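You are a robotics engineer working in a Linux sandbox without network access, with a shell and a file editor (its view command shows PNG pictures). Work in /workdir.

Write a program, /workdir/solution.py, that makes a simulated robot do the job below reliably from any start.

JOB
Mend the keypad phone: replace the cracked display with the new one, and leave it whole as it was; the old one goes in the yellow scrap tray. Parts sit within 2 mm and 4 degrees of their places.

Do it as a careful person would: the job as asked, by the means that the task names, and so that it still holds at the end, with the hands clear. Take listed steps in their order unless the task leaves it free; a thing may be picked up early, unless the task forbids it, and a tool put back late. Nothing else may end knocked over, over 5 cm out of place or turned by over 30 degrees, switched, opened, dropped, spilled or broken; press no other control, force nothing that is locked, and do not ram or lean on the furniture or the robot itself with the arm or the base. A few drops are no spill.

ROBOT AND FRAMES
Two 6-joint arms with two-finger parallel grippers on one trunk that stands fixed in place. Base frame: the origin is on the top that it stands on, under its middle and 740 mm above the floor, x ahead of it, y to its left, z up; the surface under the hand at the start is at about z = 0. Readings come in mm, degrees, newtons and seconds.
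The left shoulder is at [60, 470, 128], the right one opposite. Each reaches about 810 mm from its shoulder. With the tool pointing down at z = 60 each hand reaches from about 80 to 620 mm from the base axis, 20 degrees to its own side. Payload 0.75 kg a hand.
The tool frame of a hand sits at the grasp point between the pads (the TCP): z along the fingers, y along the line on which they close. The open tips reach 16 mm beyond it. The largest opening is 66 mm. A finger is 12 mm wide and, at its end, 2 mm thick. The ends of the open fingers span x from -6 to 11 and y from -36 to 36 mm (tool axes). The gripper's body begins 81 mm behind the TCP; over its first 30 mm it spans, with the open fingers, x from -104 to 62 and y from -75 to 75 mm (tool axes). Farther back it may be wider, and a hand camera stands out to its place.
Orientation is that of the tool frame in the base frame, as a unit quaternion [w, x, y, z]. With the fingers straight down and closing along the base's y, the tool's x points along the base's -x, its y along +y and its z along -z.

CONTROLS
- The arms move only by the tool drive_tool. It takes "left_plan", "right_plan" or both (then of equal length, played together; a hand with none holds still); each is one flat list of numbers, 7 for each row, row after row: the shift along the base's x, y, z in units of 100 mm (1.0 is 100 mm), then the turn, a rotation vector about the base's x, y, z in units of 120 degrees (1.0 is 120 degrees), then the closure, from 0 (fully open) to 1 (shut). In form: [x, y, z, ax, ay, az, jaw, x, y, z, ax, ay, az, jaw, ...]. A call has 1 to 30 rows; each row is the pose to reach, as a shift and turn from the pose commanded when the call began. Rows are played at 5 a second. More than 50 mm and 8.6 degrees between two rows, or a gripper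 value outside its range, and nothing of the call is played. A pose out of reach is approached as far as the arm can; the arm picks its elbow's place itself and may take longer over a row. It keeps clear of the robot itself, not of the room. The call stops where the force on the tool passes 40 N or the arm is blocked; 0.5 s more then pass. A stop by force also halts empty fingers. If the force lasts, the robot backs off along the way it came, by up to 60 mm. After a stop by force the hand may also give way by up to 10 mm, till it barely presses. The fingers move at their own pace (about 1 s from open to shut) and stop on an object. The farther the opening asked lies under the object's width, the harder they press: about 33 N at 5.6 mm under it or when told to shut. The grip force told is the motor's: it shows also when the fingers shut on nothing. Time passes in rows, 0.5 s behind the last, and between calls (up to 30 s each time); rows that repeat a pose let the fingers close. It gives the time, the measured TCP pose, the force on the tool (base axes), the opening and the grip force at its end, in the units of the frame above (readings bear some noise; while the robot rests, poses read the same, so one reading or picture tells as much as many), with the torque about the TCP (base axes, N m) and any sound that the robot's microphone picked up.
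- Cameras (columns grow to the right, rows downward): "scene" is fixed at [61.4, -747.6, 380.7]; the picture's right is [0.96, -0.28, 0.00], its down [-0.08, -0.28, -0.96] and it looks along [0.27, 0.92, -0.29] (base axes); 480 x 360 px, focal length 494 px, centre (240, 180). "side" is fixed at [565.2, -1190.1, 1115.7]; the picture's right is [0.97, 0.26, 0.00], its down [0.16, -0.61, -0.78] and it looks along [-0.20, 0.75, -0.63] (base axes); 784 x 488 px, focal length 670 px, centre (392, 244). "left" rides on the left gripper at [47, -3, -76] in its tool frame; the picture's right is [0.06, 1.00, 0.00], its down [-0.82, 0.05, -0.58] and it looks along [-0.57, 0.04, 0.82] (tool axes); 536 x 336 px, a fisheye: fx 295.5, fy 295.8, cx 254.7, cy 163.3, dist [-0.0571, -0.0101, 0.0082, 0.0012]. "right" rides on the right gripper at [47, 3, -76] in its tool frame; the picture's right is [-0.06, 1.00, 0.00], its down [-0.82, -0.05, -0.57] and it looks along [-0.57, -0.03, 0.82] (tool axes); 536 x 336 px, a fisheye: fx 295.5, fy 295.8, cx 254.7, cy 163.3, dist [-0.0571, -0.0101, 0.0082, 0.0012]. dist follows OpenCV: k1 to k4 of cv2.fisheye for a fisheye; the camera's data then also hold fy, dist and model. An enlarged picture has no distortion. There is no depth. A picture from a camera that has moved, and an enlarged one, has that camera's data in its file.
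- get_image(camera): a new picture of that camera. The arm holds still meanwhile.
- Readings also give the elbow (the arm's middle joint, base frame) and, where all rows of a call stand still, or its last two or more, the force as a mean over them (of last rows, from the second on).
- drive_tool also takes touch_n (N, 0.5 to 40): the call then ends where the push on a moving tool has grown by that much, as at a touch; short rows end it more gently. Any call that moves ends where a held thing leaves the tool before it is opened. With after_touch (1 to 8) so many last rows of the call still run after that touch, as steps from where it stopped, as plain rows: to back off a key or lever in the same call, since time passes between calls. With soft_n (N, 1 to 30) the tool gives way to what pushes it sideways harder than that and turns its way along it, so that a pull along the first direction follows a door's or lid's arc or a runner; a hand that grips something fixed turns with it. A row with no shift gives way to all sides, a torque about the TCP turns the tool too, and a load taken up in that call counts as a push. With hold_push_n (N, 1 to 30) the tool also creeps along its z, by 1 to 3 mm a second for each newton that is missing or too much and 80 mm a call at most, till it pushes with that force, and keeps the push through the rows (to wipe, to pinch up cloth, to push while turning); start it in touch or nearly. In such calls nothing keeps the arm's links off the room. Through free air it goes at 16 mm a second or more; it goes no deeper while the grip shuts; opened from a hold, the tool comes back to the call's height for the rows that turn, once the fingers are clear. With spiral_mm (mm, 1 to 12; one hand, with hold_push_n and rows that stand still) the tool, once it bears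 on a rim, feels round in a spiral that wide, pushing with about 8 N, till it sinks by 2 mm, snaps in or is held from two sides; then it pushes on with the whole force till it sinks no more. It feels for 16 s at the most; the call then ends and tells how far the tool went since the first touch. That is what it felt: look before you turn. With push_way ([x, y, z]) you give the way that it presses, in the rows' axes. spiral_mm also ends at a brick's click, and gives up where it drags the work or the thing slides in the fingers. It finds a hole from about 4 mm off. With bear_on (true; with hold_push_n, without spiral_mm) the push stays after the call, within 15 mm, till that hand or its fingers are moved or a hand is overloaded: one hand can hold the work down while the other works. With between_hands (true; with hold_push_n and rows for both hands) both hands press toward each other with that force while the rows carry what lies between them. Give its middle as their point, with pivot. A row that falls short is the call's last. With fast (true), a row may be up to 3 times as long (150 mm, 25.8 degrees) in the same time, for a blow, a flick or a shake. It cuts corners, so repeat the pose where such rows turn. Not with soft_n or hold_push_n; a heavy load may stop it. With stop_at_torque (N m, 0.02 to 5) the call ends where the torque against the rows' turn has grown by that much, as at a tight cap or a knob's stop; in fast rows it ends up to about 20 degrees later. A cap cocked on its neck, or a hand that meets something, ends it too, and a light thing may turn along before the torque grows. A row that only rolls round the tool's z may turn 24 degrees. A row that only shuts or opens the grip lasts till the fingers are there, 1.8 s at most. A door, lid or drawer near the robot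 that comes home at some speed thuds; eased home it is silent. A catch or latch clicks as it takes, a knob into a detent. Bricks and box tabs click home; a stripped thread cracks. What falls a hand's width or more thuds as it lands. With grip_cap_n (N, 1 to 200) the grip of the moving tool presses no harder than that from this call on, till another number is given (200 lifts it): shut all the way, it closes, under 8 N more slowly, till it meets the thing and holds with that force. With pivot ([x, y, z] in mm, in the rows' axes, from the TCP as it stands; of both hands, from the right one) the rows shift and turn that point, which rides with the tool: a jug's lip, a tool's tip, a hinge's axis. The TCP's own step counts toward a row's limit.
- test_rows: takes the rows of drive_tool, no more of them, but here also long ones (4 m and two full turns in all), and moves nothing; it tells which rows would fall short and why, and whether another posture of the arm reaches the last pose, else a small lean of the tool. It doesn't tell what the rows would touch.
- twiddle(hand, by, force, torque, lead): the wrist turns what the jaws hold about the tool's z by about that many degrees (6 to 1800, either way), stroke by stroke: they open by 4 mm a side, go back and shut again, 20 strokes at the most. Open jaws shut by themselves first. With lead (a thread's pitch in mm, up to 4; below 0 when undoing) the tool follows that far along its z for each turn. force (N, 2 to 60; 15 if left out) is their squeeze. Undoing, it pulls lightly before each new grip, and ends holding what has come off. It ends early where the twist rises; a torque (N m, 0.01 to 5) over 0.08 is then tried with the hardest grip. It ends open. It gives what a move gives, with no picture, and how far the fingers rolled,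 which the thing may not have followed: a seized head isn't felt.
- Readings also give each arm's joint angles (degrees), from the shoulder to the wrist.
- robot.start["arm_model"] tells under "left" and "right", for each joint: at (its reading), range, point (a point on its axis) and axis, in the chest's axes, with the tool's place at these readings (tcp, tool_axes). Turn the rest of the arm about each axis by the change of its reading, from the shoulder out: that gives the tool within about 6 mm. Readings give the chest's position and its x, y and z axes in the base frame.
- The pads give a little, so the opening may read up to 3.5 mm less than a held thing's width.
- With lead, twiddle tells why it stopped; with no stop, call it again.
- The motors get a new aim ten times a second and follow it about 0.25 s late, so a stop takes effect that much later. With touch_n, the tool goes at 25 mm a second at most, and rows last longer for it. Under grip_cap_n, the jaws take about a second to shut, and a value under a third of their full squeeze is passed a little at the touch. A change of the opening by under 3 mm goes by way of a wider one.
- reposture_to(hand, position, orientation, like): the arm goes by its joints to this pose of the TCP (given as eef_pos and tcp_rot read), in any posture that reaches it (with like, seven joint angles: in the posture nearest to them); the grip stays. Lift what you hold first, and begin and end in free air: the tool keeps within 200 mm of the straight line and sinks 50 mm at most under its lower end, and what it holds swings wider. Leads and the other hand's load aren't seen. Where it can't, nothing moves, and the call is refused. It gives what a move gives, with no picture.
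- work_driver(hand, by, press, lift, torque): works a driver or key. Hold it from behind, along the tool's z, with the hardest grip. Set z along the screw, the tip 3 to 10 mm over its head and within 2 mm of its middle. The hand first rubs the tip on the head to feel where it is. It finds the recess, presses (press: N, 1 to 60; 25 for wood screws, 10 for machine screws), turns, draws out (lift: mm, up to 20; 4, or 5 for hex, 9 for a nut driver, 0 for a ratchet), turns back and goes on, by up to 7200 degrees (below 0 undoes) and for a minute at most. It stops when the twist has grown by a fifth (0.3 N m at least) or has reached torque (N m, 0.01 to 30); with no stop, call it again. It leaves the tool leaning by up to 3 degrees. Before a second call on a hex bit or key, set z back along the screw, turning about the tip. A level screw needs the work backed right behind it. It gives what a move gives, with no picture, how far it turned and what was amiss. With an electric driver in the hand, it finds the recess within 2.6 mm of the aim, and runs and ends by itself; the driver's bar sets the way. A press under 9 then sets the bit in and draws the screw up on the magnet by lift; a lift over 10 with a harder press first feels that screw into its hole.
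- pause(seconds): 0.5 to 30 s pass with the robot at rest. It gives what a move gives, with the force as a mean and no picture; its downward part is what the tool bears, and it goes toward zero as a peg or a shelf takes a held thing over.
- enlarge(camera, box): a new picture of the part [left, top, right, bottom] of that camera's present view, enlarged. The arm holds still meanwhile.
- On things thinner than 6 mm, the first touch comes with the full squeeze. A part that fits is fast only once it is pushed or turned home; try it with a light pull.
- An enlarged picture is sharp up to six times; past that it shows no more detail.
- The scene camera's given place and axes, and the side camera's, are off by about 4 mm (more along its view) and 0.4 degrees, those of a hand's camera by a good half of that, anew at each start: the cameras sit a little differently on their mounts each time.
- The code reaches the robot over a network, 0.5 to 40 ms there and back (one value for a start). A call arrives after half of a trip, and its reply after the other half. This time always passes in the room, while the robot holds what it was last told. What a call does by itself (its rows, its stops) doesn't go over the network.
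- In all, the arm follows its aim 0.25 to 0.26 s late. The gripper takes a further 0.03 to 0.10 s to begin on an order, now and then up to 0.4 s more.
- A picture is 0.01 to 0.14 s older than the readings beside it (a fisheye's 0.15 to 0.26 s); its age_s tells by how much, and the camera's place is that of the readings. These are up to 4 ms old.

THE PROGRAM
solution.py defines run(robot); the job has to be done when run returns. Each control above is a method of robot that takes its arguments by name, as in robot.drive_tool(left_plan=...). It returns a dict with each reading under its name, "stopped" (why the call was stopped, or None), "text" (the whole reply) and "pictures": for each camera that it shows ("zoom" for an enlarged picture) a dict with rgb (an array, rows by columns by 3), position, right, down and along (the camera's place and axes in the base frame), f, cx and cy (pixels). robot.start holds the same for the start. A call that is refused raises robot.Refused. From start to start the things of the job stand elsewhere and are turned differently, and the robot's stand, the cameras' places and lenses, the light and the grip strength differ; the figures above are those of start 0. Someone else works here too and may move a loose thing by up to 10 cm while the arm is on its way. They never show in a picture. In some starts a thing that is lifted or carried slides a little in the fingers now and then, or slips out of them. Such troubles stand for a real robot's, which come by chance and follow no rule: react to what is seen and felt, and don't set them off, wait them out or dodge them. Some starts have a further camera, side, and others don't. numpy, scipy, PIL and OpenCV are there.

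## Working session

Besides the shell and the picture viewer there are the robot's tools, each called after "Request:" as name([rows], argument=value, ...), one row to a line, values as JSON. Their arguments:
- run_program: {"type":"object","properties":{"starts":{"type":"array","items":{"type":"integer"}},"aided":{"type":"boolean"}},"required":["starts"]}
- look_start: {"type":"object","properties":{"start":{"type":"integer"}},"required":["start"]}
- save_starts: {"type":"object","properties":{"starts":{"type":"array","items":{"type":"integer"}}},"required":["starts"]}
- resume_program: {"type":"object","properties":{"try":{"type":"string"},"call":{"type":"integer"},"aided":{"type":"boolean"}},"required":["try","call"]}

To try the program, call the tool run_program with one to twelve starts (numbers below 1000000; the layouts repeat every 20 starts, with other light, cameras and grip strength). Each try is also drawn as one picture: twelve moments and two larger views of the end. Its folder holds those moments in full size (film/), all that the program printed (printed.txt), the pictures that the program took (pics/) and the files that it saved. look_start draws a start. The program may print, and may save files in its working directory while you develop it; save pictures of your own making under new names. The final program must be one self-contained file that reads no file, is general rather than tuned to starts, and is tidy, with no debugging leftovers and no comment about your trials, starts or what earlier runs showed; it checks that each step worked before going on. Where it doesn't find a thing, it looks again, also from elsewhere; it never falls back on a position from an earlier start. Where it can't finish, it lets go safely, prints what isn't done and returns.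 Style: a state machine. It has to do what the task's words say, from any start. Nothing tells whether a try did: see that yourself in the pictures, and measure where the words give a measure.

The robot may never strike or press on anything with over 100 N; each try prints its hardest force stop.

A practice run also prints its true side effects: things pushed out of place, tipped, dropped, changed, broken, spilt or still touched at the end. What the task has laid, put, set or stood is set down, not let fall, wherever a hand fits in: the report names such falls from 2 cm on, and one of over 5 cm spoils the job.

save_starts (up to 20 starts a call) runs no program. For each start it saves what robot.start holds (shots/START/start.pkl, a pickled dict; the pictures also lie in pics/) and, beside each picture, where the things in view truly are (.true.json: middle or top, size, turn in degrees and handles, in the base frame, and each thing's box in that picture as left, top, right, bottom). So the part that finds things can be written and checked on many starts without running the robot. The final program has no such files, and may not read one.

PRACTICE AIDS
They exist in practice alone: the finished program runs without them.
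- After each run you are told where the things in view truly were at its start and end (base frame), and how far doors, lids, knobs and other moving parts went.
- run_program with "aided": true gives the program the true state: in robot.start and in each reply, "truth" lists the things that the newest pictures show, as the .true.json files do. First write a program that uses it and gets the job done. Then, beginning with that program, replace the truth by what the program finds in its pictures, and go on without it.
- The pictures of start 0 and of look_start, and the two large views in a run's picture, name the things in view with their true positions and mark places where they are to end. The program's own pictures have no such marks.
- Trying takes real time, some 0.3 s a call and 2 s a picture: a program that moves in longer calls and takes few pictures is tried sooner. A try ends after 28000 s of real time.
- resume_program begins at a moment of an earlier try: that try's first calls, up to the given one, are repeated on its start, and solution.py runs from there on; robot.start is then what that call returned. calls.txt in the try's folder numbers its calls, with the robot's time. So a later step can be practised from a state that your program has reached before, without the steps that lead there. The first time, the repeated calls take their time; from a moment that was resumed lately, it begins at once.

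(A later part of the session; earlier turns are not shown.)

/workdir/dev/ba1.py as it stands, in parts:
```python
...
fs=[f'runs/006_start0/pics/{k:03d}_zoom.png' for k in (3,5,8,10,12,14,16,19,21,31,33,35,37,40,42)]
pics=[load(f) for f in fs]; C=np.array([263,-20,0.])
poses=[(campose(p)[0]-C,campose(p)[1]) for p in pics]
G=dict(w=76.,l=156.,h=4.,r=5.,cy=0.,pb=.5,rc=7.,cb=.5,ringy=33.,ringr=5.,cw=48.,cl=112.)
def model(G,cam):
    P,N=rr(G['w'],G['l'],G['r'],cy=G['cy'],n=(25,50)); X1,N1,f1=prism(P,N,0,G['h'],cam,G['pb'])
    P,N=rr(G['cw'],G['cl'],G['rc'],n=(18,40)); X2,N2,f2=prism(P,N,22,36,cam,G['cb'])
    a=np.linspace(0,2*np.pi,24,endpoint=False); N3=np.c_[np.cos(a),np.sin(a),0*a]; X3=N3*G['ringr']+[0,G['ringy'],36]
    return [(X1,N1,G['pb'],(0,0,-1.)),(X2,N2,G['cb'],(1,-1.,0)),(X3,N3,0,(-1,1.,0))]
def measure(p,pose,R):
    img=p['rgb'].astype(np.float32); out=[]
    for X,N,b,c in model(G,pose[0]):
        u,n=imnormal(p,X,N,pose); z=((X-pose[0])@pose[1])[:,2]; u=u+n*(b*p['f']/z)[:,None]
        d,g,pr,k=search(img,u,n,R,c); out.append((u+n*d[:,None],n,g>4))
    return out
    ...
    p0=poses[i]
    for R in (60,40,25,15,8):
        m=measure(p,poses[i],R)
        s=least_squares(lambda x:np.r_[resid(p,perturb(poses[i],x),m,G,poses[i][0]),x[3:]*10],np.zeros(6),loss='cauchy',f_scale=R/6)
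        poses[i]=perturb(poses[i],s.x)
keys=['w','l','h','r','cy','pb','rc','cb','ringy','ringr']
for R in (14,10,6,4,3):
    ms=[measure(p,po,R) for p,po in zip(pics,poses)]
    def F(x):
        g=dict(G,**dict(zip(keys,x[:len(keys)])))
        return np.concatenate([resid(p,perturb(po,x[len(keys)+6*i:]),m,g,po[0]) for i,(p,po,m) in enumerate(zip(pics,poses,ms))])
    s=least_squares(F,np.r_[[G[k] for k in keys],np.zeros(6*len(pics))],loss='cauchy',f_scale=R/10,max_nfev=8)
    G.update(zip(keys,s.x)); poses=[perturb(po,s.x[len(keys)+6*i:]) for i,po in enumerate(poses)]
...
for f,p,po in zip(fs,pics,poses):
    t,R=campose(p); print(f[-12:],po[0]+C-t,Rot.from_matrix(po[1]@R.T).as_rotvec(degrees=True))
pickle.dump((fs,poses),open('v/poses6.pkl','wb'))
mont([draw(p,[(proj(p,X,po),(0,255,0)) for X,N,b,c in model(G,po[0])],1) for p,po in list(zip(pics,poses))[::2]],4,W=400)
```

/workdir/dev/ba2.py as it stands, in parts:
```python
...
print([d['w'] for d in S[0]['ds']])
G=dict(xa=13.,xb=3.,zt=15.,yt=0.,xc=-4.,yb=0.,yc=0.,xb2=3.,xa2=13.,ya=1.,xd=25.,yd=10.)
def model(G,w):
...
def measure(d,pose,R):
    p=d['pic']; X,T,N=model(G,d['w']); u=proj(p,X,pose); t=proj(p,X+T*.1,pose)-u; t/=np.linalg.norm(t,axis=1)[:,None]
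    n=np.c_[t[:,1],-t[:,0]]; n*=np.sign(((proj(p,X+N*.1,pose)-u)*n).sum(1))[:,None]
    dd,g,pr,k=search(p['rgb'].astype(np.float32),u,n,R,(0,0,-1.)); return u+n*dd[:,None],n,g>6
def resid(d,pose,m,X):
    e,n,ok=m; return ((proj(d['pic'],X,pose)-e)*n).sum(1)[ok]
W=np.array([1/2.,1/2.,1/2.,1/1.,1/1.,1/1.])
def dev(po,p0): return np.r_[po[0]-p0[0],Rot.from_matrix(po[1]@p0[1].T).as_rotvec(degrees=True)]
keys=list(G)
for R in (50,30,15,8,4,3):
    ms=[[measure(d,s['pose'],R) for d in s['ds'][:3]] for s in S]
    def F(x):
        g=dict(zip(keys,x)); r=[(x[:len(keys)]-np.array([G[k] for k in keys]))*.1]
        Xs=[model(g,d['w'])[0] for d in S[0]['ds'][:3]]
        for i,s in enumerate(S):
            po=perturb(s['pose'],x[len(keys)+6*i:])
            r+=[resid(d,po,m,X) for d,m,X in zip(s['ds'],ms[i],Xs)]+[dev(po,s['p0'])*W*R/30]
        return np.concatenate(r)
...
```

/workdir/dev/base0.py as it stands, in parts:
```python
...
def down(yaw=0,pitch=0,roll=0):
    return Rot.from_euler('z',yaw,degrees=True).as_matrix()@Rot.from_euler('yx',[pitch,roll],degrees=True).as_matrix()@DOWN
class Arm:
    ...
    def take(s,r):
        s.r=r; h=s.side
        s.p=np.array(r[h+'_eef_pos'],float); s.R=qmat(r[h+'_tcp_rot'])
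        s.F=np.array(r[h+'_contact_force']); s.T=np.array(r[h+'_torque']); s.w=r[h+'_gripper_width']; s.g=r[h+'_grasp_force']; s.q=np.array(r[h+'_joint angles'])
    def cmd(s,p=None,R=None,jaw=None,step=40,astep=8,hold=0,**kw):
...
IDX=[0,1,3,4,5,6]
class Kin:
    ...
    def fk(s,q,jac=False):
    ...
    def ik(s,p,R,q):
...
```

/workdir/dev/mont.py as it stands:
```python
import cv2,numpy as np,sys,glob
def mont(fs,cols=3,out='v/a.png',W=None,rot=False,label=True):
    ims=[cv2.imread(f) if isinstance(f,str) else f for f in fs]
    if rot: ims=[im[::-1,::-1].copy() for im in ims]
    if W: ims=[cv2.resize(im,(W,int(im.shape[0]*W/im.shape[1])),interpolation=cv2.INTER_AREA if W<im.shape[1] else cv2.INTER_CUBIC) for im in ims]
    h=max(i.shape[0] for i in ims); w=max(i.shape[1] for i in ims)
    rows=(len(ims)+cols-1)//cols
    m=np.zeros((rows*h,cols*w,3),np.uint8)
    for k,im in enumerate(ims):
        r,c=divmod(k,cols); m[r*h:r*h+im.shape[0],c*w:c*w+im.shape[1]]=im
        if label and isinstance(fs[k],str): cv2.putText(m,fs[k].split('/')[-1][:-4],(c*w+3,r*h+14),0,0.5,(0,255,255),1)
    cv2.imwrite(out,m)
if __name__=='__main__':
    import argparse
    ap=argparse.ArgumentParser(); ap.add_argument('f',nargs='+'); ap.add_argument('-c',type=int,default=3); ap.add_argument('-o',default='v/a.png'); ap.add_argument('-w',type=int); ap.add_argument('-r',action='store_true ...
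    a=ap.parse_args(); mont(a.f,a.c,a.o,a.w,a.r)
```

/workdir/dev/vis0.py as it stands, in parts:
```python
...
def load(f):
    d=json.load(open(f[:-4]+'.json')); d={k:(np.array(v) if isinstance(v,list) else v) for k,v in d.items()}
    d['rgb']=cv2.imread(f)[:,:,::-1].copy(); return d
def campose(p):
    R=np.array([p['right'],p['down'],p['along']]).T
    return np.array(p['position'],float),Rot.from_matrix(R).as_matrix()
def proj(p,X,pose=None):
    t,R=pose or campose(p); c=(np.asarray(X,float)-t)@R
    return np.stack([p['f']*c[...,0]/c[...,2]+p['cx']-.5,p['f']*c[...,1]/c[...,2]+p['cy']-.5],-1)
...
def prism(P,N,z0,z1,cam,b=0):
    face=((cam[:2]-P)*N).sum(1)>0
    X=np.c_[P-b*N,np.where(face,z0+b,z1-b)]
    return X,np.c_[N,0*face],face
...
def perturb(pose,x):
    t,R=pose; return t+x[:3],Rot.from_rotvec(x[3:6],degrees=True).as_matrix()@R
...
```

```bash
cd /workdir; python3 - <<'EOF'
s=open('dev/ba2.py').read()
s=s.replace("G=dict(xa=13.,xb=3.,zt=15.,yt=0.,xc=-4.,yb=0.,yc=0.,xb2=3.,xa2=13.,ya=1.,xd=25.,yd=10.)","G=dict(xa=11.,xb=.65,zt=16.,yt=0.,xc=-19.,yb=0.,yc=5.,xb2=.3,xa2=11.,ya=1.,xd=17.,yd=13.)")
s=s.replace("keys=list(G)\nfor R in (50,30,15,8,4,3):","""keys=['xc','yb','yc','xb2','xa2','ya','xd','yd']
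for s in S:
    for R in (30,20,10,5):
        m=measure(s['ds'][0],s['pose'],R); X=model(G,66)[0]
        o=least_squares(lambda x:resid(s['ds'][0],perturb(s['pose'],np.r_[x,0,0,0]),m,X),np.zeros(3),loss='soft_l1',f_scale=R/10); s['pose']=perturb(s['pose'],np.r_[o.x,0,0,0])
for R in (10,8,4,3):""")
s=s.replace("g=dict(zip(keys,x));","g=dict(G,**dict(zip(keys,x)));").replace("1/1.,1/1.,1/1.","4,4,4")
open('dev/ba2.py','w').write(s)
EOF
python3 dev/ba2.py | cut -c1-200
```

```text
[66.0, 48.0, 33.0, 10.0]
10 {'xa': 11.0, 'xb': 0.65, 'zt': 16.0, 'yt': 0.0, 'xc': -20.22, 'yb': -0.03, 'yc': 5.6, 'xb2': -0.18, 'xa2': 10.06, 'ya': 2.11, 'xd': 16.16, 'yd': 15.07} 0.07534794856902982
8 {'xa': 11.0, 'xb': 0.65, 'zt': 16.0, 'yt': 0.0, 'xc': -21.0, 'yb': -0.03, 'yc': 5.61, 'xb2': -0.96, 'xa2': 9.24, 'ya': 2.28, 'xd': 15.36, 'yd': 15.31} 0.07240650304504728
4 {'xa': 11.0, 'xb': 0.65, 'zt': 16.0, 'yt': 0.0, 'xc': -21.14, 'yb': -0.05, 'yc': 5.62, 'xb2': -1.21, 'xa2': 8.98, 'ya': 2.29, 'xd': 15.17, 'yd': 15.34} 0.07248420841058353
3 {'xa': 11.0, 'xb': 0.65, 'zt': 16.0, 'yt': 0.0, 'xc': -21.16, 'yb': -0.05, 'yc': 5.62, 'xb2': -1.44, 'xa2': 8.75, 'ya': 2.32, 'xd': 15.05, 'yd': 15.36} 0.07195939678280769
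runs/007_start0/log.pkl [-4.11 -0.13  1.91 -0.18 -0.54 -0.51] [66.0, 48.0, 33.0, 10.0]
runs/007_start1/log.pkl [ 2.22  0.22 -2.02 -0.16 -0.39  0.01] [65.9, 48.1, 33.0, 10.1]
runs/007_start11/log.pkl [-0.62 -0.37  4.4  -0.04 -0.48 -0.3 ] [66.1, 47.9, 33.0, 10.1]
runs/007_start15/log.pkl [-3.48  0.11  0.33 -0.31 -0.24 -0.18] [66.0, 48.0, 33.0, 10.0]
runs/007_start16/log.pkl [-0.02 -0.96 -2.76 -0.5  -0.48 -0.11] [66.1, 47.9, 33.0, 10.1]
runs/007_start2/log.pkl [ 2.24  2.    5.47 -0.36 -0.39 -0.25] [66.0, 48.0, 33.0, 9.9]
runs/007_start3/log.pkl [ 1.67 -2.51  1.77 -0.17 -0.41 -0.02] [66.0, 48.0, 33.0, 10.0]
runs/007_start4/log.pkl [ 2.42 -1.49 -2.83  0.03 -0.33 -0.19] [66.0, 48.0, 33.0, 9.9]
runs/007_start7/log.pkl [ 0.75  0.61  2.85 -0.15 -0.43 -0.46] [65.9, 48.0, 33.1, 10.1]
runs/007_start8/log.pkl [ 0.04 -0.45  3.47 -0.32  0.04  0.01] [65.9, 47.9, 33.1, 10.1]
```

```bash
cd /workdir; cat >> dev/vis0.py <<'EOF'
def finger_mask(p,mount,w,grow=5):
    m=np.zeros(p['rgb'].shape[:2],np.uint8)
    for s in (1,-1):
        X=np.array([(9.3,0,16),(-1.1,0,16),(-23,6.1,-45),(-23,150,-45),(19,150,-33),(18.8,23.2,-33)])*[1,s,1]+[0,s*w/2,0]
        cv2.fillPoly(m,[np.clip(proj(p,X,mount),-3e4,3e4).astype(np.int32)],1)
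    return cv2.dilate(m,np.ones((2*grow+1,2*grow+1),np.uint8))>0
def hidden(X,cam,lo,hi):
    d=cam-X; d=np.where(np.abs(d)<1e-9,1e-9,d); a=(np.array(lo)-X)/d; b=(np.array(hi)-X)/d
    t0=np.minimum(a,b).max(1); t1=np.maximum(a,b).min(1); return (t1>t0)&(t1>0)
def inmask(m,u):
    H,W=m.shape; return m[np.clip(u[:,1],0,H-1).astype(int),np.clip(u[:,0],0,W-1).astype(int)]
EOF
python3 - <<'EOF'
s=open('/workdir/dev/ba1.py').read()
s=s.replace("""pics=[load(f) for f in fs]; C=np.array([263,-20,0.])
poses=[(campose(p)[0]-C,campose(p)[1]) for p in pics]""","""pics=[load(f) for f in fs]; C=np.array([263,-20,0.])
mounts=pickle.load(open('v/mounts.pkl','rb'))
ml=mounts['runs/007_start0/log.pkl']; M=np.diag([1,-1,1.]); mr=(np.array([47.5,2.8,-76.3]),M@ml[1]@np.diag([-1,1,1.]))
for f,p in zip(fs,pics): p['C']=C; p['mask']=finger_mask(p,ml if int(f[-12:-9])>28 else mr,66,6 if int(f[-12:-9])>28 else 25)
for f in ['runs/007_start1/log.pkl','runs/007_start2/log.pkl','runs/007_start11/log.pkl']:
    am,ch,C,log=pickle.load(open(f,'rb'))
    for d in log:
        if d['tag']=='jig': p=d['pic']; p['C']=C; p['mask']=finger_mask(p,mounts[f],66); pics.append(p); fs.append(f[:-8])
poses=[(campose(p)[0]-p['C'],campose(p)[1]) for p in pics]""")
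s=s.replace("G=dict(w=76.,l=156.,h=4.,r=5.,cy=0.,pb=.5,rc=7.,cb=.5,ringy=33.,ringr=5.,cw=48.,cl=112.)","G=dict(w=84.,l=164.,h=5.,r=6.,cy=0.,pb=.7,rc=7.,cb=.7,ringy=31.,ringr=6.,cw=48.,cl=112.,cz=22.)")
s=s.replace("prism(P,N,22,36","prism(P,N,G['cz'],36")
s=s.replace("for X,N,b,c in model(G,pose[0]):\n        u,n","for j,(X,N,b,c) in enumerate(model(G,pose[0])):\n        u,n")
s=s.replace("out.append((u+n*d[:,None],n,g>4))","out.append((u+n*d[:,None],n,(g>4)&~inmask(p['mask'],u)&(~hidden(X,pose[0],(-29,-62,5),(29,62,37)) if j==0 else True)))")
s=s.replace("(60,40,25,15,8)","(40,25,15,8)").replace("x[3:]*10]","x[3:]*3,x[:3]*.3]").replace("'ringr']","'ringr','cz']").replace("(14,10,6,4,3)","(10,6,4,3)")
s=s.replace("max_nfev=8)","max_nfev=10,jac_sparsity=SP,x_scale='jac',tr_options=dict(atol=1e-12,btol=1e-12,maxiter=3000))").replace("    def F(x):","""    ns=[sum(int(a[2].sum()) for a in m) for m in ms]; SP=np.zeros((sum(ns),len(keys)+6*len(pics)),bool); SP[:,:len(keys)]=1
    for i in range(len(pics)): SP[sum(ns[:i]):sum(ns[:i+1]),len(keys)+6*i:len(keys)+6*i+6]=1
    def F(x):""")
s=s.replace("po[0]+C-t","po[0]+p['C']-t").replace("[::2]],4,W=400","[:16:2]],4,W=400")
open('/workdir/dev/ba1.py','w').write(s)
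EOF
time python3 dev/ba1.py
```

```text
Traceback (most recent call last):
  File "/workdir/dev/ba1.py", line 34, in <module>
    m=measure(p,poses[i],R)
  File "/workdir/dev/ba1.py", line 21, in measure
    for j,(X,N,b,c) in enumerate(model(G,pose[0])):
                                 ~~~~~^^^^^^^^^^^
  File "/workdir/dev/ba1.py", line 17, in model
    a=np.linspace(0,2*np.pi,24,endpoint=False); N3=np.c_[np.cos(a),np.sin(a),0*a]; X3=N3*G['ringr','cz']+[0,G['ringy'],36]
                                                                                         ~^^^^^^^^^^^^^^
KeyError: ('ringr', 'cz')

real	0m0.855s
user	0m0.856s
sys	0m0.111s
```

```bash
cd /workdir; sed -i "s/G\['ringr','cz'\]/G['ringr']/" dev/ba1.py; time python3 dev/ba1.py
```

```text
10 {'w': 84.34, 'l': 165.38, 'h': 4.81, 'r': 7.42, 'cy': 0.49, 'pb': 0.06, 'rc': 7.47, 'cb': 0.82, 'ringy': 30.92, 'ringr': 6.1, 'cw': 48.0, 'cl': 112.0, 'cz': 22.44} 0.19013674969809716
6 {'w': 84.42, 'l': 166.02, 'h': 5.28, 'r': 7.69, 'cy': 0.72, 'pb': 0.75, 'rc': 7.55, 'cb': 0.75, 'ringy': 30.95, 'ringr': 6.1, 'cw': 48.0, 'cl': 112.0, 'cz': 22.27} 0.13559597162805437
4 {'w': 84.35, 'l': 166.38, 'h': 5.62, 'r': 7.29, 'cy': 0.91, 'pb': 0.93, 'rc': 7.56, 'cb': 0.71, 'ringy': 30.95, 'ringr': 6.1, 'cw': 48.0, 'cl': 112.0, 'cz': 22.28} 0.11872385902248606
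3 {'w': 84.32, 'l': 166.31, 'h': 5.67, 'r': 7.01, 'cy': 0.93, 'pb': 0.97, 'rc': 7.57, 'cb': 0.75, 'ringy': 30.94, 'ringr': 6.09, 'cw': 48.0, 'cl': 112.0, 'cz': 22.28} 0.10744152522754913
003_zoom.png [ 122.82 1184.75  -92.1 ] [-43.79  56.09   3.08]
005_zoom.png [7.6  4.79 5.69] [ 1.    2.78 -2.34]
008_zoom.png [-8.47  9.44 -5.62] [ 0.73 -2.64 -3.79]
010_zoom.png [-36.02   6.43 -12.41] [  0.6  -10.06  -4.47]
012_zoom.png [-5.23  4.03 -0.75] [-0.14 -0.33 -3.31]
014_zoom.png [-2.79 -6.47 -7.23] [ 3.59 -1.01 -1.96]
016_zoom.png [-1.5  -1.43 -4.21] [ 1.56 -1.34 -1.85]
019_zoom.png [-12.54   7.58   6.78] [-2.41 -2.47 -3.99]
021_zoom.png [-3.24 -4.57 -3.5 ] [ 0.09  0.3  -4.48]
031_zoom.png [-26.22   2.69 -50.46] [ -0.32 -18.68   2.13]
033_zoom.png [ 4.92 -3.61 -1.11] [0.11 1.49 2.35]
035_zoom.png [-3.04 -0.59 -2.79] [-0.51  0.95  3.46]
037_zoom.png [ 1.09 -0.7  -6.73] [-0.84  0.99  0.93]
040_zoom.png [ 2.94 -1.11 -3.8 ] [-0.6   0.74  1.09]
042_zoom.png [ 23.98  -0.28 -14.68] [ 0.79 12.53  3.09]
s/007_start1 [-0.91  0.66  0.61] [-1.65  0.68  0.24]
s/007_start1 [ 0.23 -0.05 -0.67] [-1.68  1.1  -0.41]
s/007_start1 [ 1.85  1.43 -0.23] [-2.17  1.15 -0.45]
s/007_start1 [0.18 0.42 0.63] [-1.73  0.62  0.36]
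s/007_start1 [-1.68  0.89  1.4 ] [-1.61  0.71  0.34]
s/007_start1 [-1.13  1.39  1.1 ] [-1.69  0.62  0.53]
s/007_start1 [-0.83  3.79  1.7 ] [-1.48  0.58  0.42]
s/007_start2 [11.12  5.89 -2.75] [ 2.15  2.39 -2.88]
s/007_start2 [11.73  7.04  0.29] [ 2.48  3.02 -2.08]
s/007_start2 [11.31  7.24  1.66] [ 2.53  3.32 -1.6 ]
s/007_start2 [12.44  4.79 -4.42] [ 1.85  2.87 -2.99]
s/007_start2 [10.04  8.01 -1.78] [ 2.4   2.03 -2.83]
s/007_start2 [11.    6.41 -1.58] [ 2.35  2.3  -2.83]
s/007_start2 [11.35  6.85 -2.09] [ 2.39  2.2  -2.84]
/007_start11 [ 6.22  0.57 -3.07] [ 1.75  0.04 -4.23]
/007_start11 [ 4.95  1.34 -2.54] [ 1.71  1.15 -3.25]
/007_start11 [ 6.45  4.71 -3.17] [ 1.13  1.29 -2.89]
/007_start11 [ 5.36 -0.85 -4.29] [ 1.38  0.1  -4.36]
/007_start11 [ 6.81  0.99 -3.1 ] [ 1.82 -0.53 -4.35]
/007_start11 [ 5.79  0.57 -3.32] [ 1.63 -0.34 -4.3 ]
/007_start11 [ 6.    0.02 -3.2 ] [ 1.76 -0.42 -4.37]
real	0m27.158s
user	0m27.208s
sys	0m0.136s
```

```bash
cd /workdir; cat dev/base0.py > solution.py; cat >> solution.py <<'EOF'
def play(L,K,qs,**kw):
    rows=[]
    for q in qs:
        p,R=K.fk(q); rows+=list((p-L.cp)/100)+list(Rot.from_matrix(R@L.cR.T).as_rotvec(degrees=True)/120)+[L.jaw]
    r=L.robot.drive_tool(left_plan=[float(x) for x in rows],**kw); L.cp,L.cR=p,R; L.take(r)
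def run(robot):
    L=Arm(robot,'left'); R=Arm(robot,'right'); K=Kin(robot.start,'left'); log=[]
    L.show=R.show=lambda tag='':None
    R.cmd([250,-330,250])
    L.cmd([263,80,150],down(-90)); L.cmd([263,0,110],down(-90))
    q0=K.ik(L.cp,L.cR,L.q[IDX])
    def rec(tag,qc): log.append(dict(tag=tag,qc=qc.copy(),p=L.p,R=L.R,q=L.q,t=L.r['time_s']))
    rng=np.random.default_rng(0); one=np.ones(6)
    for j in range(6):
        e=np.eye(6)[j]
        play(L,K,[q0-3*e]*2+[q0]*2); rec('ramp%d'%j,q0)
        for k in range(1,21): play(L,K,[q0+.06*k*e]); rec('ramp%d'%j,q0+.06*k*e)
        for k in range(3): play(L,K,[q0+1.2*e]*5); rec('ramp%d'%j,q0+1.2*e)
    B=np.array([1.2,2.2,1.6,1.2,1.,1.4])*[1,1,-1,1,-1,1]
    b=np.abs(B)/2
    for name in ('S1','S2','S3','S4','S5'):
        for k in range(12):
            q=q0+rng.uniform(-.4,.4,6)
            if name=='S1': qs=[q-B*1.5]*3+[q]*3
            if name=='S2': qs=[q-B*1.5]*2+[q-B*s for s in (1.,.6,.45,.3,.15)]+[q]*3
            if name=='S3': qs=[q+B*s for s in (1,1,-.8,-.8,.6,.6,-.5,-.5,.4,.4,-.3,-.3,.2,.2,0,0)]
            if name=='S4': qs=[q-B]*3+[q]*3
            if name=='S5': qs=[q-B*1.5]*3+[q]*7
            play(L,K,qs); rec(name,q)
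    pickle.dump((robot.start['arm_model'],robot.start['chest position'],log),open('log.pkl','wb'))
EOF
cat > dev/an3.py <<'EOF'
from base0 import *
import sys
am,ch,log=pickle.load(open(sys.argv[1]+'/log.pkl','rb'))
K=Kin({'arm_model':am,'chest position':ch},'left')
for d in log: d['qm']=K.ik(d['p'],d['R'],d['q'][IDX])
for t in dict.fromkeys(d['tag'] for d in log):
    ds=[d for d in log if d['tag']==t]
    if t[:4]=='ramp':
        j=int(t[4]); J=K.fk(ds[0]['qm'],True)[2][:3,j]
        print(t,np.array([(d['p']-ds[0]['p'])@J/(J@J) if j<5 else d['qm'][j]-ds[0]['qm'][j] for d in ds]))
    else:
        e=np.array([d['qm']-d['qc'] for d in ds]); c=np.array([d['p']-K.fk(d['qc'])[0] for d in ds]); print(t,'mean',e.mean(0),'sd',e.std(0),'cart sd',c.std(0))
EOF
```

```text
(no output)
```

Request:
run_program(starts=[0])

```text
start 0: the program ran to its end; ended at 271 s after 207 calls; force stops 0; side effects: none; picture: runs/008_start0/film.png
truly, at the start (base frame, mm): new display middle [233.0, 170.0, 14.0], turned -90.0 degrees; front shell middle [263.0, -20.0, 24.0], turned -90.0 degrees; battery cover middle [263.0, -20.0, 29.0], turned -90.0 degrees; yellow scrap tray top [368.0, 195.0, 4.0], turned 90.0 degrees; scrap tray middle [368.0, 195.0, 12.0], turned -90.0 degrees; leaflet middle [580.0, -48.0, 133.0], turned -86.0 degrees; wide camera middle [335.0, -435.0, 15.0], turned -90.0 degrees; loudspeaker middle [279.0, -435.0, 15.0], turned -90.0 degrees; card reader middle [391.0, -435.0, 15.0], turned -90.0 degrees; headphone socket middle [223.0, -435.0, 16.0], turned -90.0 degrees; zoom camera middle [335.0, -493.0, 15.0], turned -90.0 degrees; camera bezel middle [391.0, -493.0, 15.0], turned -90.0 degrees; vibration motor middle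 [279.0, -493.0, 15.0], turned -90.0 degrees; small parts board middle [316.0, -493.0, 7.0], turned -90.0 degrees
truly, at the end (base frame, mm): new display middle [233.0, 170.0, 14.0], turned -90.0 degrees; front shell middle [263.0, -20.0, 24.0], turned -90.0 degrees; battery cover middle [263.0, -20.0, 29.0], turned -90.0 degrees; yellow scrap tray top [368.0, 195.0, 4.0], turned 90.0 degrees; scrap tray middle [368.0, 195.0, 12.0], turned -90.0 degrees; headphone socket middle [223.0, -435.0, 16.0], turned -90.0 degrees; loudspeaker middle [279.0, -435.0, 15.0], turned -90.0 degrees; wide camera middle [335.0, -435.0, 15.0], turned -90.0 degrees; earpiece middle [223.0, -493.0, 15.0], turned -90.0 degrees; vibration motor middle [279.0, -493.0, 15.0], turned -90.0 degrees; card reader middle [391.0, -435.0, 15.0], turned -90.0 degrees; zoom camera middle [335.0, -493.0, 15.0], turned -90.0 degrees; small parts board middle [316.0, -493.0, 7.0], turned -90.0 degrees; leaflet middle [580.0, -48.0, 133.0], turned -86.0 degrees; camera bezel middle [391.0, -493.0, 15.0], turned -90.0 degrees; selfie camera middle [223.0, -551.0, 15.0], turned -90.0 degrees
```

```bash
cd /workdir; python3 dev/an3.py runs/008_start0
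```

```text
ramp0 [0.   0.   0.   0.   0.03 0.06 0.06 0.04 0.16 0.25 0.27 0.27 0.37 0.59 0.6  0.61 0.64 0.74 0.75 0.82 0.93 0.95 0.97 0.98]
ramp1 [0.   0.06 0.21 0.23 0.29 0.31 0.6  0.62 0.68 0.95 1.03 1.03 1.03 1.01 1.02 1.19 1.2  1.23 1.24 1.39 1.4  1.43 1.45 1.46]
ramp2 [0.   0.01 0.4  0.41 0.39 0.38 0.35 0.36 0.4  0.39 0.44 0.61 0.59 0.55 0.53 0.61 0.79 0.8  0.8  0.88 0.88 0.9  0.89 0.89]
ramp3 [0.   0.   0.04 0.07 0.07 0.08 0.03 0.04 0.05 0.08 0.82 0.83 0.81 0.82 0.83 0.84 0.94 0.93 0.93 0.95 0.94 0.93 0.97 1.01]
ramp4 [0.   0.01 0.04 0.04 0.43 0.46 0.46 0.49 0.74 0.94 0.94 0.94 0.94 1.01 1.04 1.04 1.5  1.65 1.63 1.63 1.89 1.85 1.8  1.76]
ramp5 [ 0.    0.    0.01  0.01 -0.02 -0.02  0.15  0.16  0.16  0.16  0.52  0.54  0.55  0.51  0.52  0.52  0.66  0.66  0.66  0.71  1.03  1.03  1.03  1.04]
S1 mean [-0.22  0.3  -0.15  0.35  0.96 -0.3 ] sd [0.09 0.11 0.22 0.13 0.17 0.19] cart sd [0.7  0.64 0.82]
S2 mean [-0.44  0.51 -0.58  0.43  1.15 -0.44] sd [0.1  0.06 0.14 0.12 0.11 0.14] cart sd [0.85 0.75 0.59]
S3 mean [-0.17  1.23 -0.95  0.59  1.08 -0.04] sd [0.08 0.15 0.26 0.13 0.19 0.11] cart sd [0.91 0.98 1.69]
S4 mean [-0.39  0.46 -0.32  0.38  0.99 -0.41] sd [0.12 0.18 0.29 0.17 0.17 0.15] cart sd [0.9  0.83 0.47]
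S5 mean [-0.33  0.38 -0.27  0.43  0.98 -0.4 ] sd [0.08 0.17 0.31 0.12 0.23 0.15] cart sd [0.94 0.65 1.04]
```

```bash
cd /workdir; cat >> dev/an3.py <<'EOF'
for t in ('ramp3','ramp4'):
    ds=[d for d in log if d['tag']==t]
    for d in ds: print(t,d['q'][IDX]-ds[0]['q'][IDX],d['p']-ds[0]['p'],K.fk(d['qc'])[0]-K.fk(ds[0]['qc'])[0])
EOF
python3 dev/an3.py runs/008_start0 | tail -48 | cut -c5-
```

```text
3 [0. 0. 0. 0. 0. 0.] [0. 0. 0.] [0. 0. 0.]
3 [ 0.   0.  -0.1  0.1  0.1  0. ] [0.  0.  0.5] [-0.19 -0.08  0.  ]
3 [ 0.   0.  -0.1  0.1  0.1  0. ] [-0.2  0.1  0.7] [-0.38 -0.16  0.  ]
3 [ 0.   0.  -0.4  0.1  0.2  0. ] [ 0.2 -1.   2.1] [-0.57 -0.25  0.  ]
3 [ 0.   0.  -0.4  0.1  0.2  0. ] [ 0.2 -1.   2.2] [-0.76 -0.33  0.  ]
3 [ 0.   0.  -0.5  0.1  0.2  0. ] [ 0.3 -1.3  2.6] [-0.95 -0.41  0.  ]
3 [ 0.   0.  -0.5  0.1  0.2  0.1] [ 0.5 -1.3  2.8] [-1.14 -0.49  0.  ]
3 [ 0.   0.  -0.5  0.1  0.2  0.1] [ 0.5 -1.4  2.9] [-1.33 -0.58  0.01]
3 [ 0.   0.  -0.5  0.1  0.2  0.1] [ 0.5 -1.5  3. ] [-1.52 -0.66  0.01]
3 [ 0.   0.  -0.6  0.1  0.2  0.1] [ 0.4 -1.5  3.1] [-1.72 -0.74  0.01]
3 [ 0.  -0.1 -0.7  0.8  0.4  0.1] [-1.9 -2.6  4.2] [-1.91 -0.82  0.01]
3 [ 0.   0.  -0.8  0.8  0.5  0.1] [-2.  -2.5  4.3] [-2.1  -0.91  0.01]
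3 [ 0.   0.  -0.8  0.8  0.5  0.1] [-1.9 -2.5  4.4] [-2.29 -0.99  0.02]
3 [ 0.   0.  -0.8  0.8  0.5  0.1] [-1.9 -2.6  4.5] [-2.48 -1.07  0.02]
3 [ 0.   0.  -0.8  0.8  0.5  0.1] [-1.9 -2.7  4.6] [-2.67 -1.15  0.02]
3 [ 0.   0.  -0.8  0.8  0.5  0.1] [-1.9 -2.8  4.7] [-2.86 -1.24  0.02]
3 [ 0.   0.  -1.2  0.8  0.7  0.1] [-1.9 -3.6  6.7] [-3.05 -1.32  0.03]
3 [ 0.   0.  -1.3  0.8  0.6  0.1] [-1.7 -4.   6.8] [-3.24 -1.4   0.03]
3 [ 0.   0.  -1.3  0.8  0.6  0.1] [-1.7 -4.   6.8] [-3.43 -1.49  0.03]
3 [ 0.   0.  -1.3  0.8  0.5  0.1] [-1.5 -4.6  6.7] [-3.62 -1.57  0.04]
3 [ 0.   0.  -1.2  0.8  0.5  0.1] [-1.5 -4.5  6.7] [-3.81 -1.65  0.04]
3 [ 0.   0.  -1.2  0.8  0.6  0.1] [-1.7 -4.   6.5] [-3.81 -1.65  0.04]
3 [ 0.1  0.  -1.3  0.8  0.6  0.1] [-1.8 -4.1  6.6] [-3.81 -1.65  0.04]
3 [ 0.1  0.  -1.3  0.8  0.6  0.1] [-1.9 -4.2  6.6] [-3.81 -1.65  0.04]
4 [0. 0. 0. 0. 0. 0.] [0. 0. 0.] [0. 0. 0.]
4 [0. 0. 0. 0. 0. 0.] [-0.1  0.  -0.1] [-0.08  0.19  0.  ]
4 [0. 0. 0. 0. 0. 0.] [-0.1  0.1 -0.1] [-0.17  0.38  0.  ]
4 [0.  0.  0.1 0.  0.  0. ] [-0.1  0.1 -0.2] [-0.25  0.58  0.  ]
4 [0.  0.  0.1 0.1 0.3 0. ] [-0.8  1.3 -0.1] [-0.33  0.77  0.  ]
4 [0.  0.  0.1 0.  0.3 0. ] [-0.6  1.5 -0.1] [-0.41  0.96  0.  ]
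4 [0.  0.  0.1 0.  0.3 0. ] [-0.6  1.5 -0.1] [-0.5   1.15  0.  ]
4 [0.  0.  0.1 0.  0.3 0. ] [-0.6  1.6 -0.2] [-0.58  1.34  0.01]
4 [ 0.  -0.1  0.4  0.   0.2  0. ] [-1.   2.4 -1.6] [-0.66  1.54  0.01]
4 [ 0.  -0.1  0.4  0.   0.4  0. ] [-1.1  3.1 -1.6] [-0.75  1.73  0.01]
4 [ 0.  -0.1  0.4  0.   0.4  0. ] [-1.1  3.1 -1.5] [-0.83  1.92  0.01]
4 [ 0.  -0.1  0.4  0.   0.4  0. ] [-1.1  3.1 -1.5] [-0.91  2.11  0.01]
4 [ 0.  -0.1  0.4  0.   0.4  0. ] [-1.1  3.1 -1.5] [-0.99  2.3   0.02]
4 [ 0.  -0.1  0.4 -0.1  0.5  0. ] [-1.1  3.4 -1.5] [-1.08  2.5   0.02]
4 [ 0.  -0.1  0.4 -0.1  0.5  0. ] [-1.1  3.5 -1.5] [-1.16  2.69  0.02]
4 [ 0.  -0.1  0.4 -0.1  0.5  0. ] [-1.1  3.5 -1.5] [-1.24  2.88  0.03]
4 [ 0.  -0.1  0.4  0.   1.   0. ] [-2.1  4.8 -1.3] [-1.33  3.07  0.03]
4 [ 0.  -0.1  0.4  0.   1.2  0. ] [-2.3  5.3 -1.2] [-1.41  3.26  0.03]
4 [ 0.  -0.1  0.4  0.   1.2  0. ] [-2.3  5.2 -1.1] [-1.49  3.46  0.04]
4 [ 0.  -0.1  0.4  0.   1.2  0. ] [-2.3  5.2 -1.1] [-1.57  3.65  0.04]
4 [ 0.  -0.1  0.1 -0.1  1.7  0. ] [-2.5  6.1  0.1] [-1.66  3.84  0.04]
4 [ 0.  -0.1  0.1 -0.1  1.7  0. ] [-2.4  6.   0.3] [-1.66  3.84  0.04]
4 [ 0.   0.   0.  -0.1  1.7  0. ] [-2.4  5.8  0.5] [-1.66  3.84  0.04]
4 [ 0.   0.   0.  -0.1  1.7  0. ] [-2.3  5.7  0.6] [-1.66  3.84  0.04]
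```

```bash
cd /workdir; python3 - <<'EOF'
s=open('solution.py').read()
a=s.index("    for j in range(6):\n        e=np.eye"); b=s.index("    pickle.dump((robot")
s=s[:a]+"""    B=np.array([1.2,2.2,1.6,1.2,1.,1.4])*[1,1,-1,1,-1,1]
    def appr(): play(L,K,[q0-B*2]*3+[q0]*2)
    appr(); rec('still',q0)
    for k in range(20): play(L,K,[q0]*2); rec('still',q0)
    appr(); rec('pause',q0)
    for k in range(10): L.take(robot.pause(seconds=1.5)); rec('pause',q0)
    appr(); rec('tiny',q0)
    for k in range(60): play(L,K,[q0+np.eye(6)[5]*.02*(k%2)]); rec('tiny',q0)
    appr(); rec('roll',q0)
    for k in range(30): play(L,K,[q0+np.eye(6)[5]*3*(k%2)]); rec('roll',q0)
    for k in range(15): play(L,K,[q0-B*2]*3+[q0-B*s for s in (1.5,1,.5,0,0,0)]); rec('rep',q0)
    for k in range(15): play(L,K,[q0-B*3]*3+[q0]*3); rec('rep2',q0)
"""+s[b:]
open('solution.py','w').write(s)
EOF
cat > dev/an4.py <<'EOF'
from base0 import *
import sys
am,ch,log=pickle.load(open(sys.argv[1]+'/log.pkl','rb'))
K=Kin({'arm_model':am,'chest position':ch},'left')
for d in log: d['qm']=K.ik(d['p'],d['R'],d['q'][IDX])
for t in dict.fromkeys(d['tag'] for d in log):
    ds=[d for d in log if d['tag']==t]; print(t,ds[0]['t'],ds[-1]['t'])
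    st=2 if len(ds)>25 else 1
    for j in range(6): print('  j',j,' '.join('%d'%round(10*(d['q'][IDX][j]-d['qc'][j])) for d in ds[::st]))
    if t[:3]=='rep': print(np.std([d['p'] for d in ds],0))
EOF
```

```text
(no output)
```

Request:
run_program(starts=[0])

```text
start 0: the program crashed; ended at 148 s after 143 calls; force stops 0; side effects: none; picture: runs/009_start0/film.png
truly, at the start (base frame, mm): new display middle [233.0, 170.0, 14.0], turned -90.0 degrees; front shell middle [263.0, -20.0, 24.0], turned -90.0 degrees; battery cover middle [263.0, -20.0, 29.0], turned -90.0 degrees; yellow scrap tray top [368.0, 195.0, 4.0], turned 90.0 degrees; scrap tray middle [368.0, 195.0, 12.0], turned -90.0 degrees; leaflet middle [580.0, -48.0, 133.0], turned -86.0 degrees; wide camera middle [335.0, -435.0, 15.0], turned -90.0 degrees; loudspeaker middle [279.0, -435.0, 15.0], turned -90.0 degrees; card reader middle [391.0, -435.0, 15.0], turned -90.0 degrees; headphone socket middle [223.0, -435.0, 16.0], turned -90.0 degrees; zoom camera middle [335.0, -493.0, 15.0], turned -90.0 degrees; camera bezel middle [391.0, -493.0, 15.0], turned -90.0 degrees; vibration motor middle [279.0, -493.0, 15.0], turned -90.0 degrees; small parts board middle [316.0, -493.0, 7.0], turned -90.0 degrees
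truly, at the end (base frame, mm): new display middle [233.0, 170.0, 14.0], turned -90.0 degrees; front shell middle [263.0, -20.0, 24.0], turned -90.0 degrees; battery cover middle [263.0, -20.0, 29.0], turned -90.0 degrees; yellow scrap tray top [368.0, 195.0, 4.0], turned 90.0 degrees; scrap tray middle [368.0, 195.0, 12.0], turned -90.0 degrees; headphone socket middle [223.0, -435.0, 16.0], turned -90.0 degrees; loudspeaker middle [279.0, -435.0, 15.0], turned -90.0 degrees; wide camera middle [335.0, -435.0, 15.0], turned -90.0 degrees; earpiece middle [223.0, -493.0, 15.0], turned -90.0 degrees; vibration motor middle [279.0, -493.0, 15.0], turned -90.0 degrees; card reader middle [391.0, -435.0, 15.0], turned -90.0 degrees; zoom camera middle [335.0, -493.0, 15.0], turned -90.0 degrees; small parts board middle [316.0, -493.0, 7.0], turned -90.0 degrees; leaflet middle [580.0, -48.0, 133.0], turned -86.0 degrees; camera bezel middle [391.0, -493.0, 15.0], turned -90.0 degrees; selfie camera middle [223.0, -551.0, 15.0], turned -90.0 degrees
Traceback (most recent call last):
  File "solution.py", line 92, in run
    for k in range(15): play(L,K,[q0-B*3]*3+[q0]*3); rec('rep2',q0)
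                        ~~~~^^^^^^^^^^^^^^^^^^^^^^^
  File "solution.py", line 72, in play
    r=L.robot.drive_tool(left_plan=[float(x) for x in rows],**kw); L.cp,L.cR=p,R; L.take(r)
Refused: row 1 steps farther than a row can; nothing moved
```

```bash
cd /workdir; python3 dev/an4.py runs/009_start0
```

```text
Traceback (most recent call last):
  File "/workdir/dev/an4.py", line 3, in <module>
    am,ch,log=pickle.load(open(sys.argv[1]+'/log.pkl','rb'))
                          ~~~~^^^^^^^^^^^^^^^^^^^^^^^^^^^^^
FileNotFoundError: [Errno 2] No such file or directory: 'runs/009_start0/log.pkl'
```

```bash
cd /workdir; sed -i 's/\[q0-B\*3\]\*3+\[q0\]\*3/[q0-B*2]*3+[q0]*3/' solution.py
```

```text
(no output)
```

Request:
run_program(starts=[0])

```text
start 0: the program ran to its end; ended at 174 s after 157 calls; force stops 0; side effects: none; picture: runs/010_start0/film.png
truly, at the start (base frame, mm): new display middle [233.0, 170.0, 14.0], turned -90.0 degrees; front shell middle [263.0, -20.0, 24.0], turned -90.0 degrees; battery cover middle [263.0, -20.0, 29.0], turned -90.0 degrees; yellow scrap tray top [368.0, 195.0, 4.0], turned 90.0 degrees; scrap tray middle [368.0, 195.0, 12.0], turned -90.0 degrees; leaflet middle [580.0, -48.0, 133.0], turned -86.0 degrees; wide camera middle [335.0, -435.0, 15.0], turned -90.0 degrees; loudspeaker middle [279.0, -435.0, 15.0], turned -90.0 degrees; card reader middle [391.0, -435.0, 15.0], turned -90.0 degrees; headphone socket middle [223.0, -435.0, 16.0], turned -90.0 degrees; zoom camera middle [335.0, -493.0, 15.0], turned -90.0 degrees; camera bezel middle [391.0, -493.0, 15.0], turned -90.0 degrees; vibration motor middle [279.0, -493.0, 15.0], turned -90.0 degrees; small parts board middle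 [316.0, -493.0, 7.0], turned -90.0 degrees
truly, at the end (base frame, mm): new display middle [233.0, 170.0, 14.0], turned -90.0 degrees; front shell middle [263.0, -20.0, 24.0], turned -90.0 degrees; battery cover middle [263.0, -20.0, 29.0], turned -90.0 degrees; yellow scrap tray top [368.0, 195.0, 4.0], turned 90.0 degrees; scrap tray middle [368.0, 195.0, 12.0], turned -90.0 degrees; headphone socket middle [223.0, -435.0, 16.0], turned -90.0 degrees; loudspeaker middle [279.0, -435.0, 15.0], turned -90.0 degrees; wide camera middle [335.0, -435.0, 15.0], turned -90.0 degrees; earpiece middle [223.0, -493.0, 15.0], turned -90.0 degrees; vibration motor middle [279.0, -493.0, 15.0], turned -90.0 degrees; card reader middle [391.0, -435.0, 15.0], turned -90.0 degrees; zoom camera middle [335.0, -493.0, 15.0], turned -90.0 degrees; small parts board middle [316.0, -493.0, 7.0], turned -90.0 degrees; leaflet middle [580.0, -48.0, 133.0], turned -86.0 degrees; camera bezel middle [391.0, -493.0, 15.0], turned -90.0 degrees; selfie camera middle [223.0, -551.0, 15.0], turned -90.0 degrees
```

```bash
cd /workdir; python3 dev/an4.py runs/010_start0
```

```text
still 7.4 25.4
  j 0 -5 -5 -5 -5 -5 -5 -5 -5 -5 -5 -5 -5 -5 -5 -5 -5 -5 -5 -5 -5 -5
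  j 1 1 1 1 1 1 1 1 1 1 2 2 2 2 2 2 2 2 2 2 2 3
  j 2 5 5 5 5 4 4 4 4 4 3 3 3 3 3 3 3 3 3 2 2 2
  j 3 6 6 6 6 6 6 6 6 6 6 6 6 6 6 6 6 6 7 7 7 7
  j 4 3 3 3 3 3 3 3 3 3 3 3 3 2 2 2 2 2 2 2 2 2
  j 5 -7 -7 -7 -7 -7 -7 -7 -7 -7 -7 -6 -6 -6 -6 -6 -6 -6 -6 -6 -6 -6
pause 26.9 47.0
  j 0 -5 -5 -5 -5 -5 -5 -5 -5 -5 -5 -5
  j 1 3 4 4 5 5 5 5 5 6 6 6
  j 2 2 1 0 0 -1 -1 -2 -2 -2 -2 -3
  j 3 7 7 7 7 7 7 7 8 8 8 8
  j 4 6 5 5 5 5 5 5 5 5 5 5
  j 5 -7 -7 -7 -7 -7 -7 -7 -7 -7 -6 -6
tiny 48.5 90.5
  j 0 -5 -5 -5 -5 -5 -5 -5 -5 -5 -5 -5 -5 -5 -5 -5 -5 -5 -5 -5 -5 -5 -5 -5 -5 -5 -5 -5 -5 -5 -5 -5
  j 1 -3 -3 -2 -2 -2 -1 -1 -1 -1 -1 -1 -1 0 1 1 1 1 1 2 2 2 2 2 2 2 2 2 2 2 2 2
  j 2 10 9 8 7 7 7 7 6 6 6 6 6 5 2 2 2 2 2 2 2 2 2 2 2 2 2 3 3 3 2 2
  j 3 6 6 6 6 6 6 6 6 6 7 7 7 7 7 7 8 8 8 8 8 8 8 8 8 8 8 8 8 8 8 8
  j 4 2 2 2 2 2 2 1 1 0 0 4 4 4 6 5 5 5 5 5 5 5 4 4 4 4 4 4 4 4 4 4
  j 5 -7 -7 -6 -6 -6 -6 -6 -6 -6 -6 -6 -6 -6 -6 -6 -6 -6 -6 -6 -6 -6 -6 -6 -6 -6 -6 -6 -6 -6 -6 -6
roll 92.0 114.0
  j 0 -5 -5 -5 -5 -5 -5 -5 -5 -5 -5 -5 -5 -5 -5 -5 -5
  j 1 -1 -1 1 1 2 2 2 2 2 2 2 2 2 2 2 2
  j 2 8 8 2 3 3 2 3 3 3 2 2 2 2 2 4 4
  j 3 9 9 9 9 9 8 9 9 7 8 8 8 9 8 8 7
  j 4 5 -1 6 3 4 4 6 4 4 4 3 5 5 4 5 4
  j 5 -7 22 22 21 21 24 22 21 23 23 22 21 20 21 24 22
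rep 116.3 148.5
  j 0 -6 -8 -8 -7 -7 -7 -6 -7 -7 -7 -8 -7 -7 -8 -8
  j 1 0 0 0 -2 0 -1 0 -1 -3 0 -2 -2 1 -2 -5
  j 2 5 4 4 7 6 7 5 6 9 5 8 9 2 6 11
  j 3 7 6 9 7 7 9 6 9 7 6 8 8 6 8 8
  j 4 6 8 5 4 6 5 5 6 4 5 3 2 8 6 1
  j 5 -9 -8 -11 -9 -7 -10 -5 -10 -6 -9 -7 -9 -6 -10 -10
[0.49 0.4  0.5 ]
rep2 150.2 174.0
  j 0 -7 -4 -7 -4 -6 -5 -4 -3 -5 -6 -7 -5 -5 -2 -5
  j 1 0 -2 -2 -3 -2 -1 2 2 0 -1 -1 -2 0 -4 -3
  j 2 3 9 8 8 6 6 2 4 5 7 5 12 7 14 11
  j 3 9 6 10 7 9 9 7 8 7 8 9 10 10 6 9
  j 4 9 4 5 5 7 5 6 4 5 5 6 1 3 0 2
  j 5 -9 -6 -10 -6 -8 -7 -6 -5 -7 -8 -9 -6 -7 -4 -8
[1.03 0.86 0.87]
```

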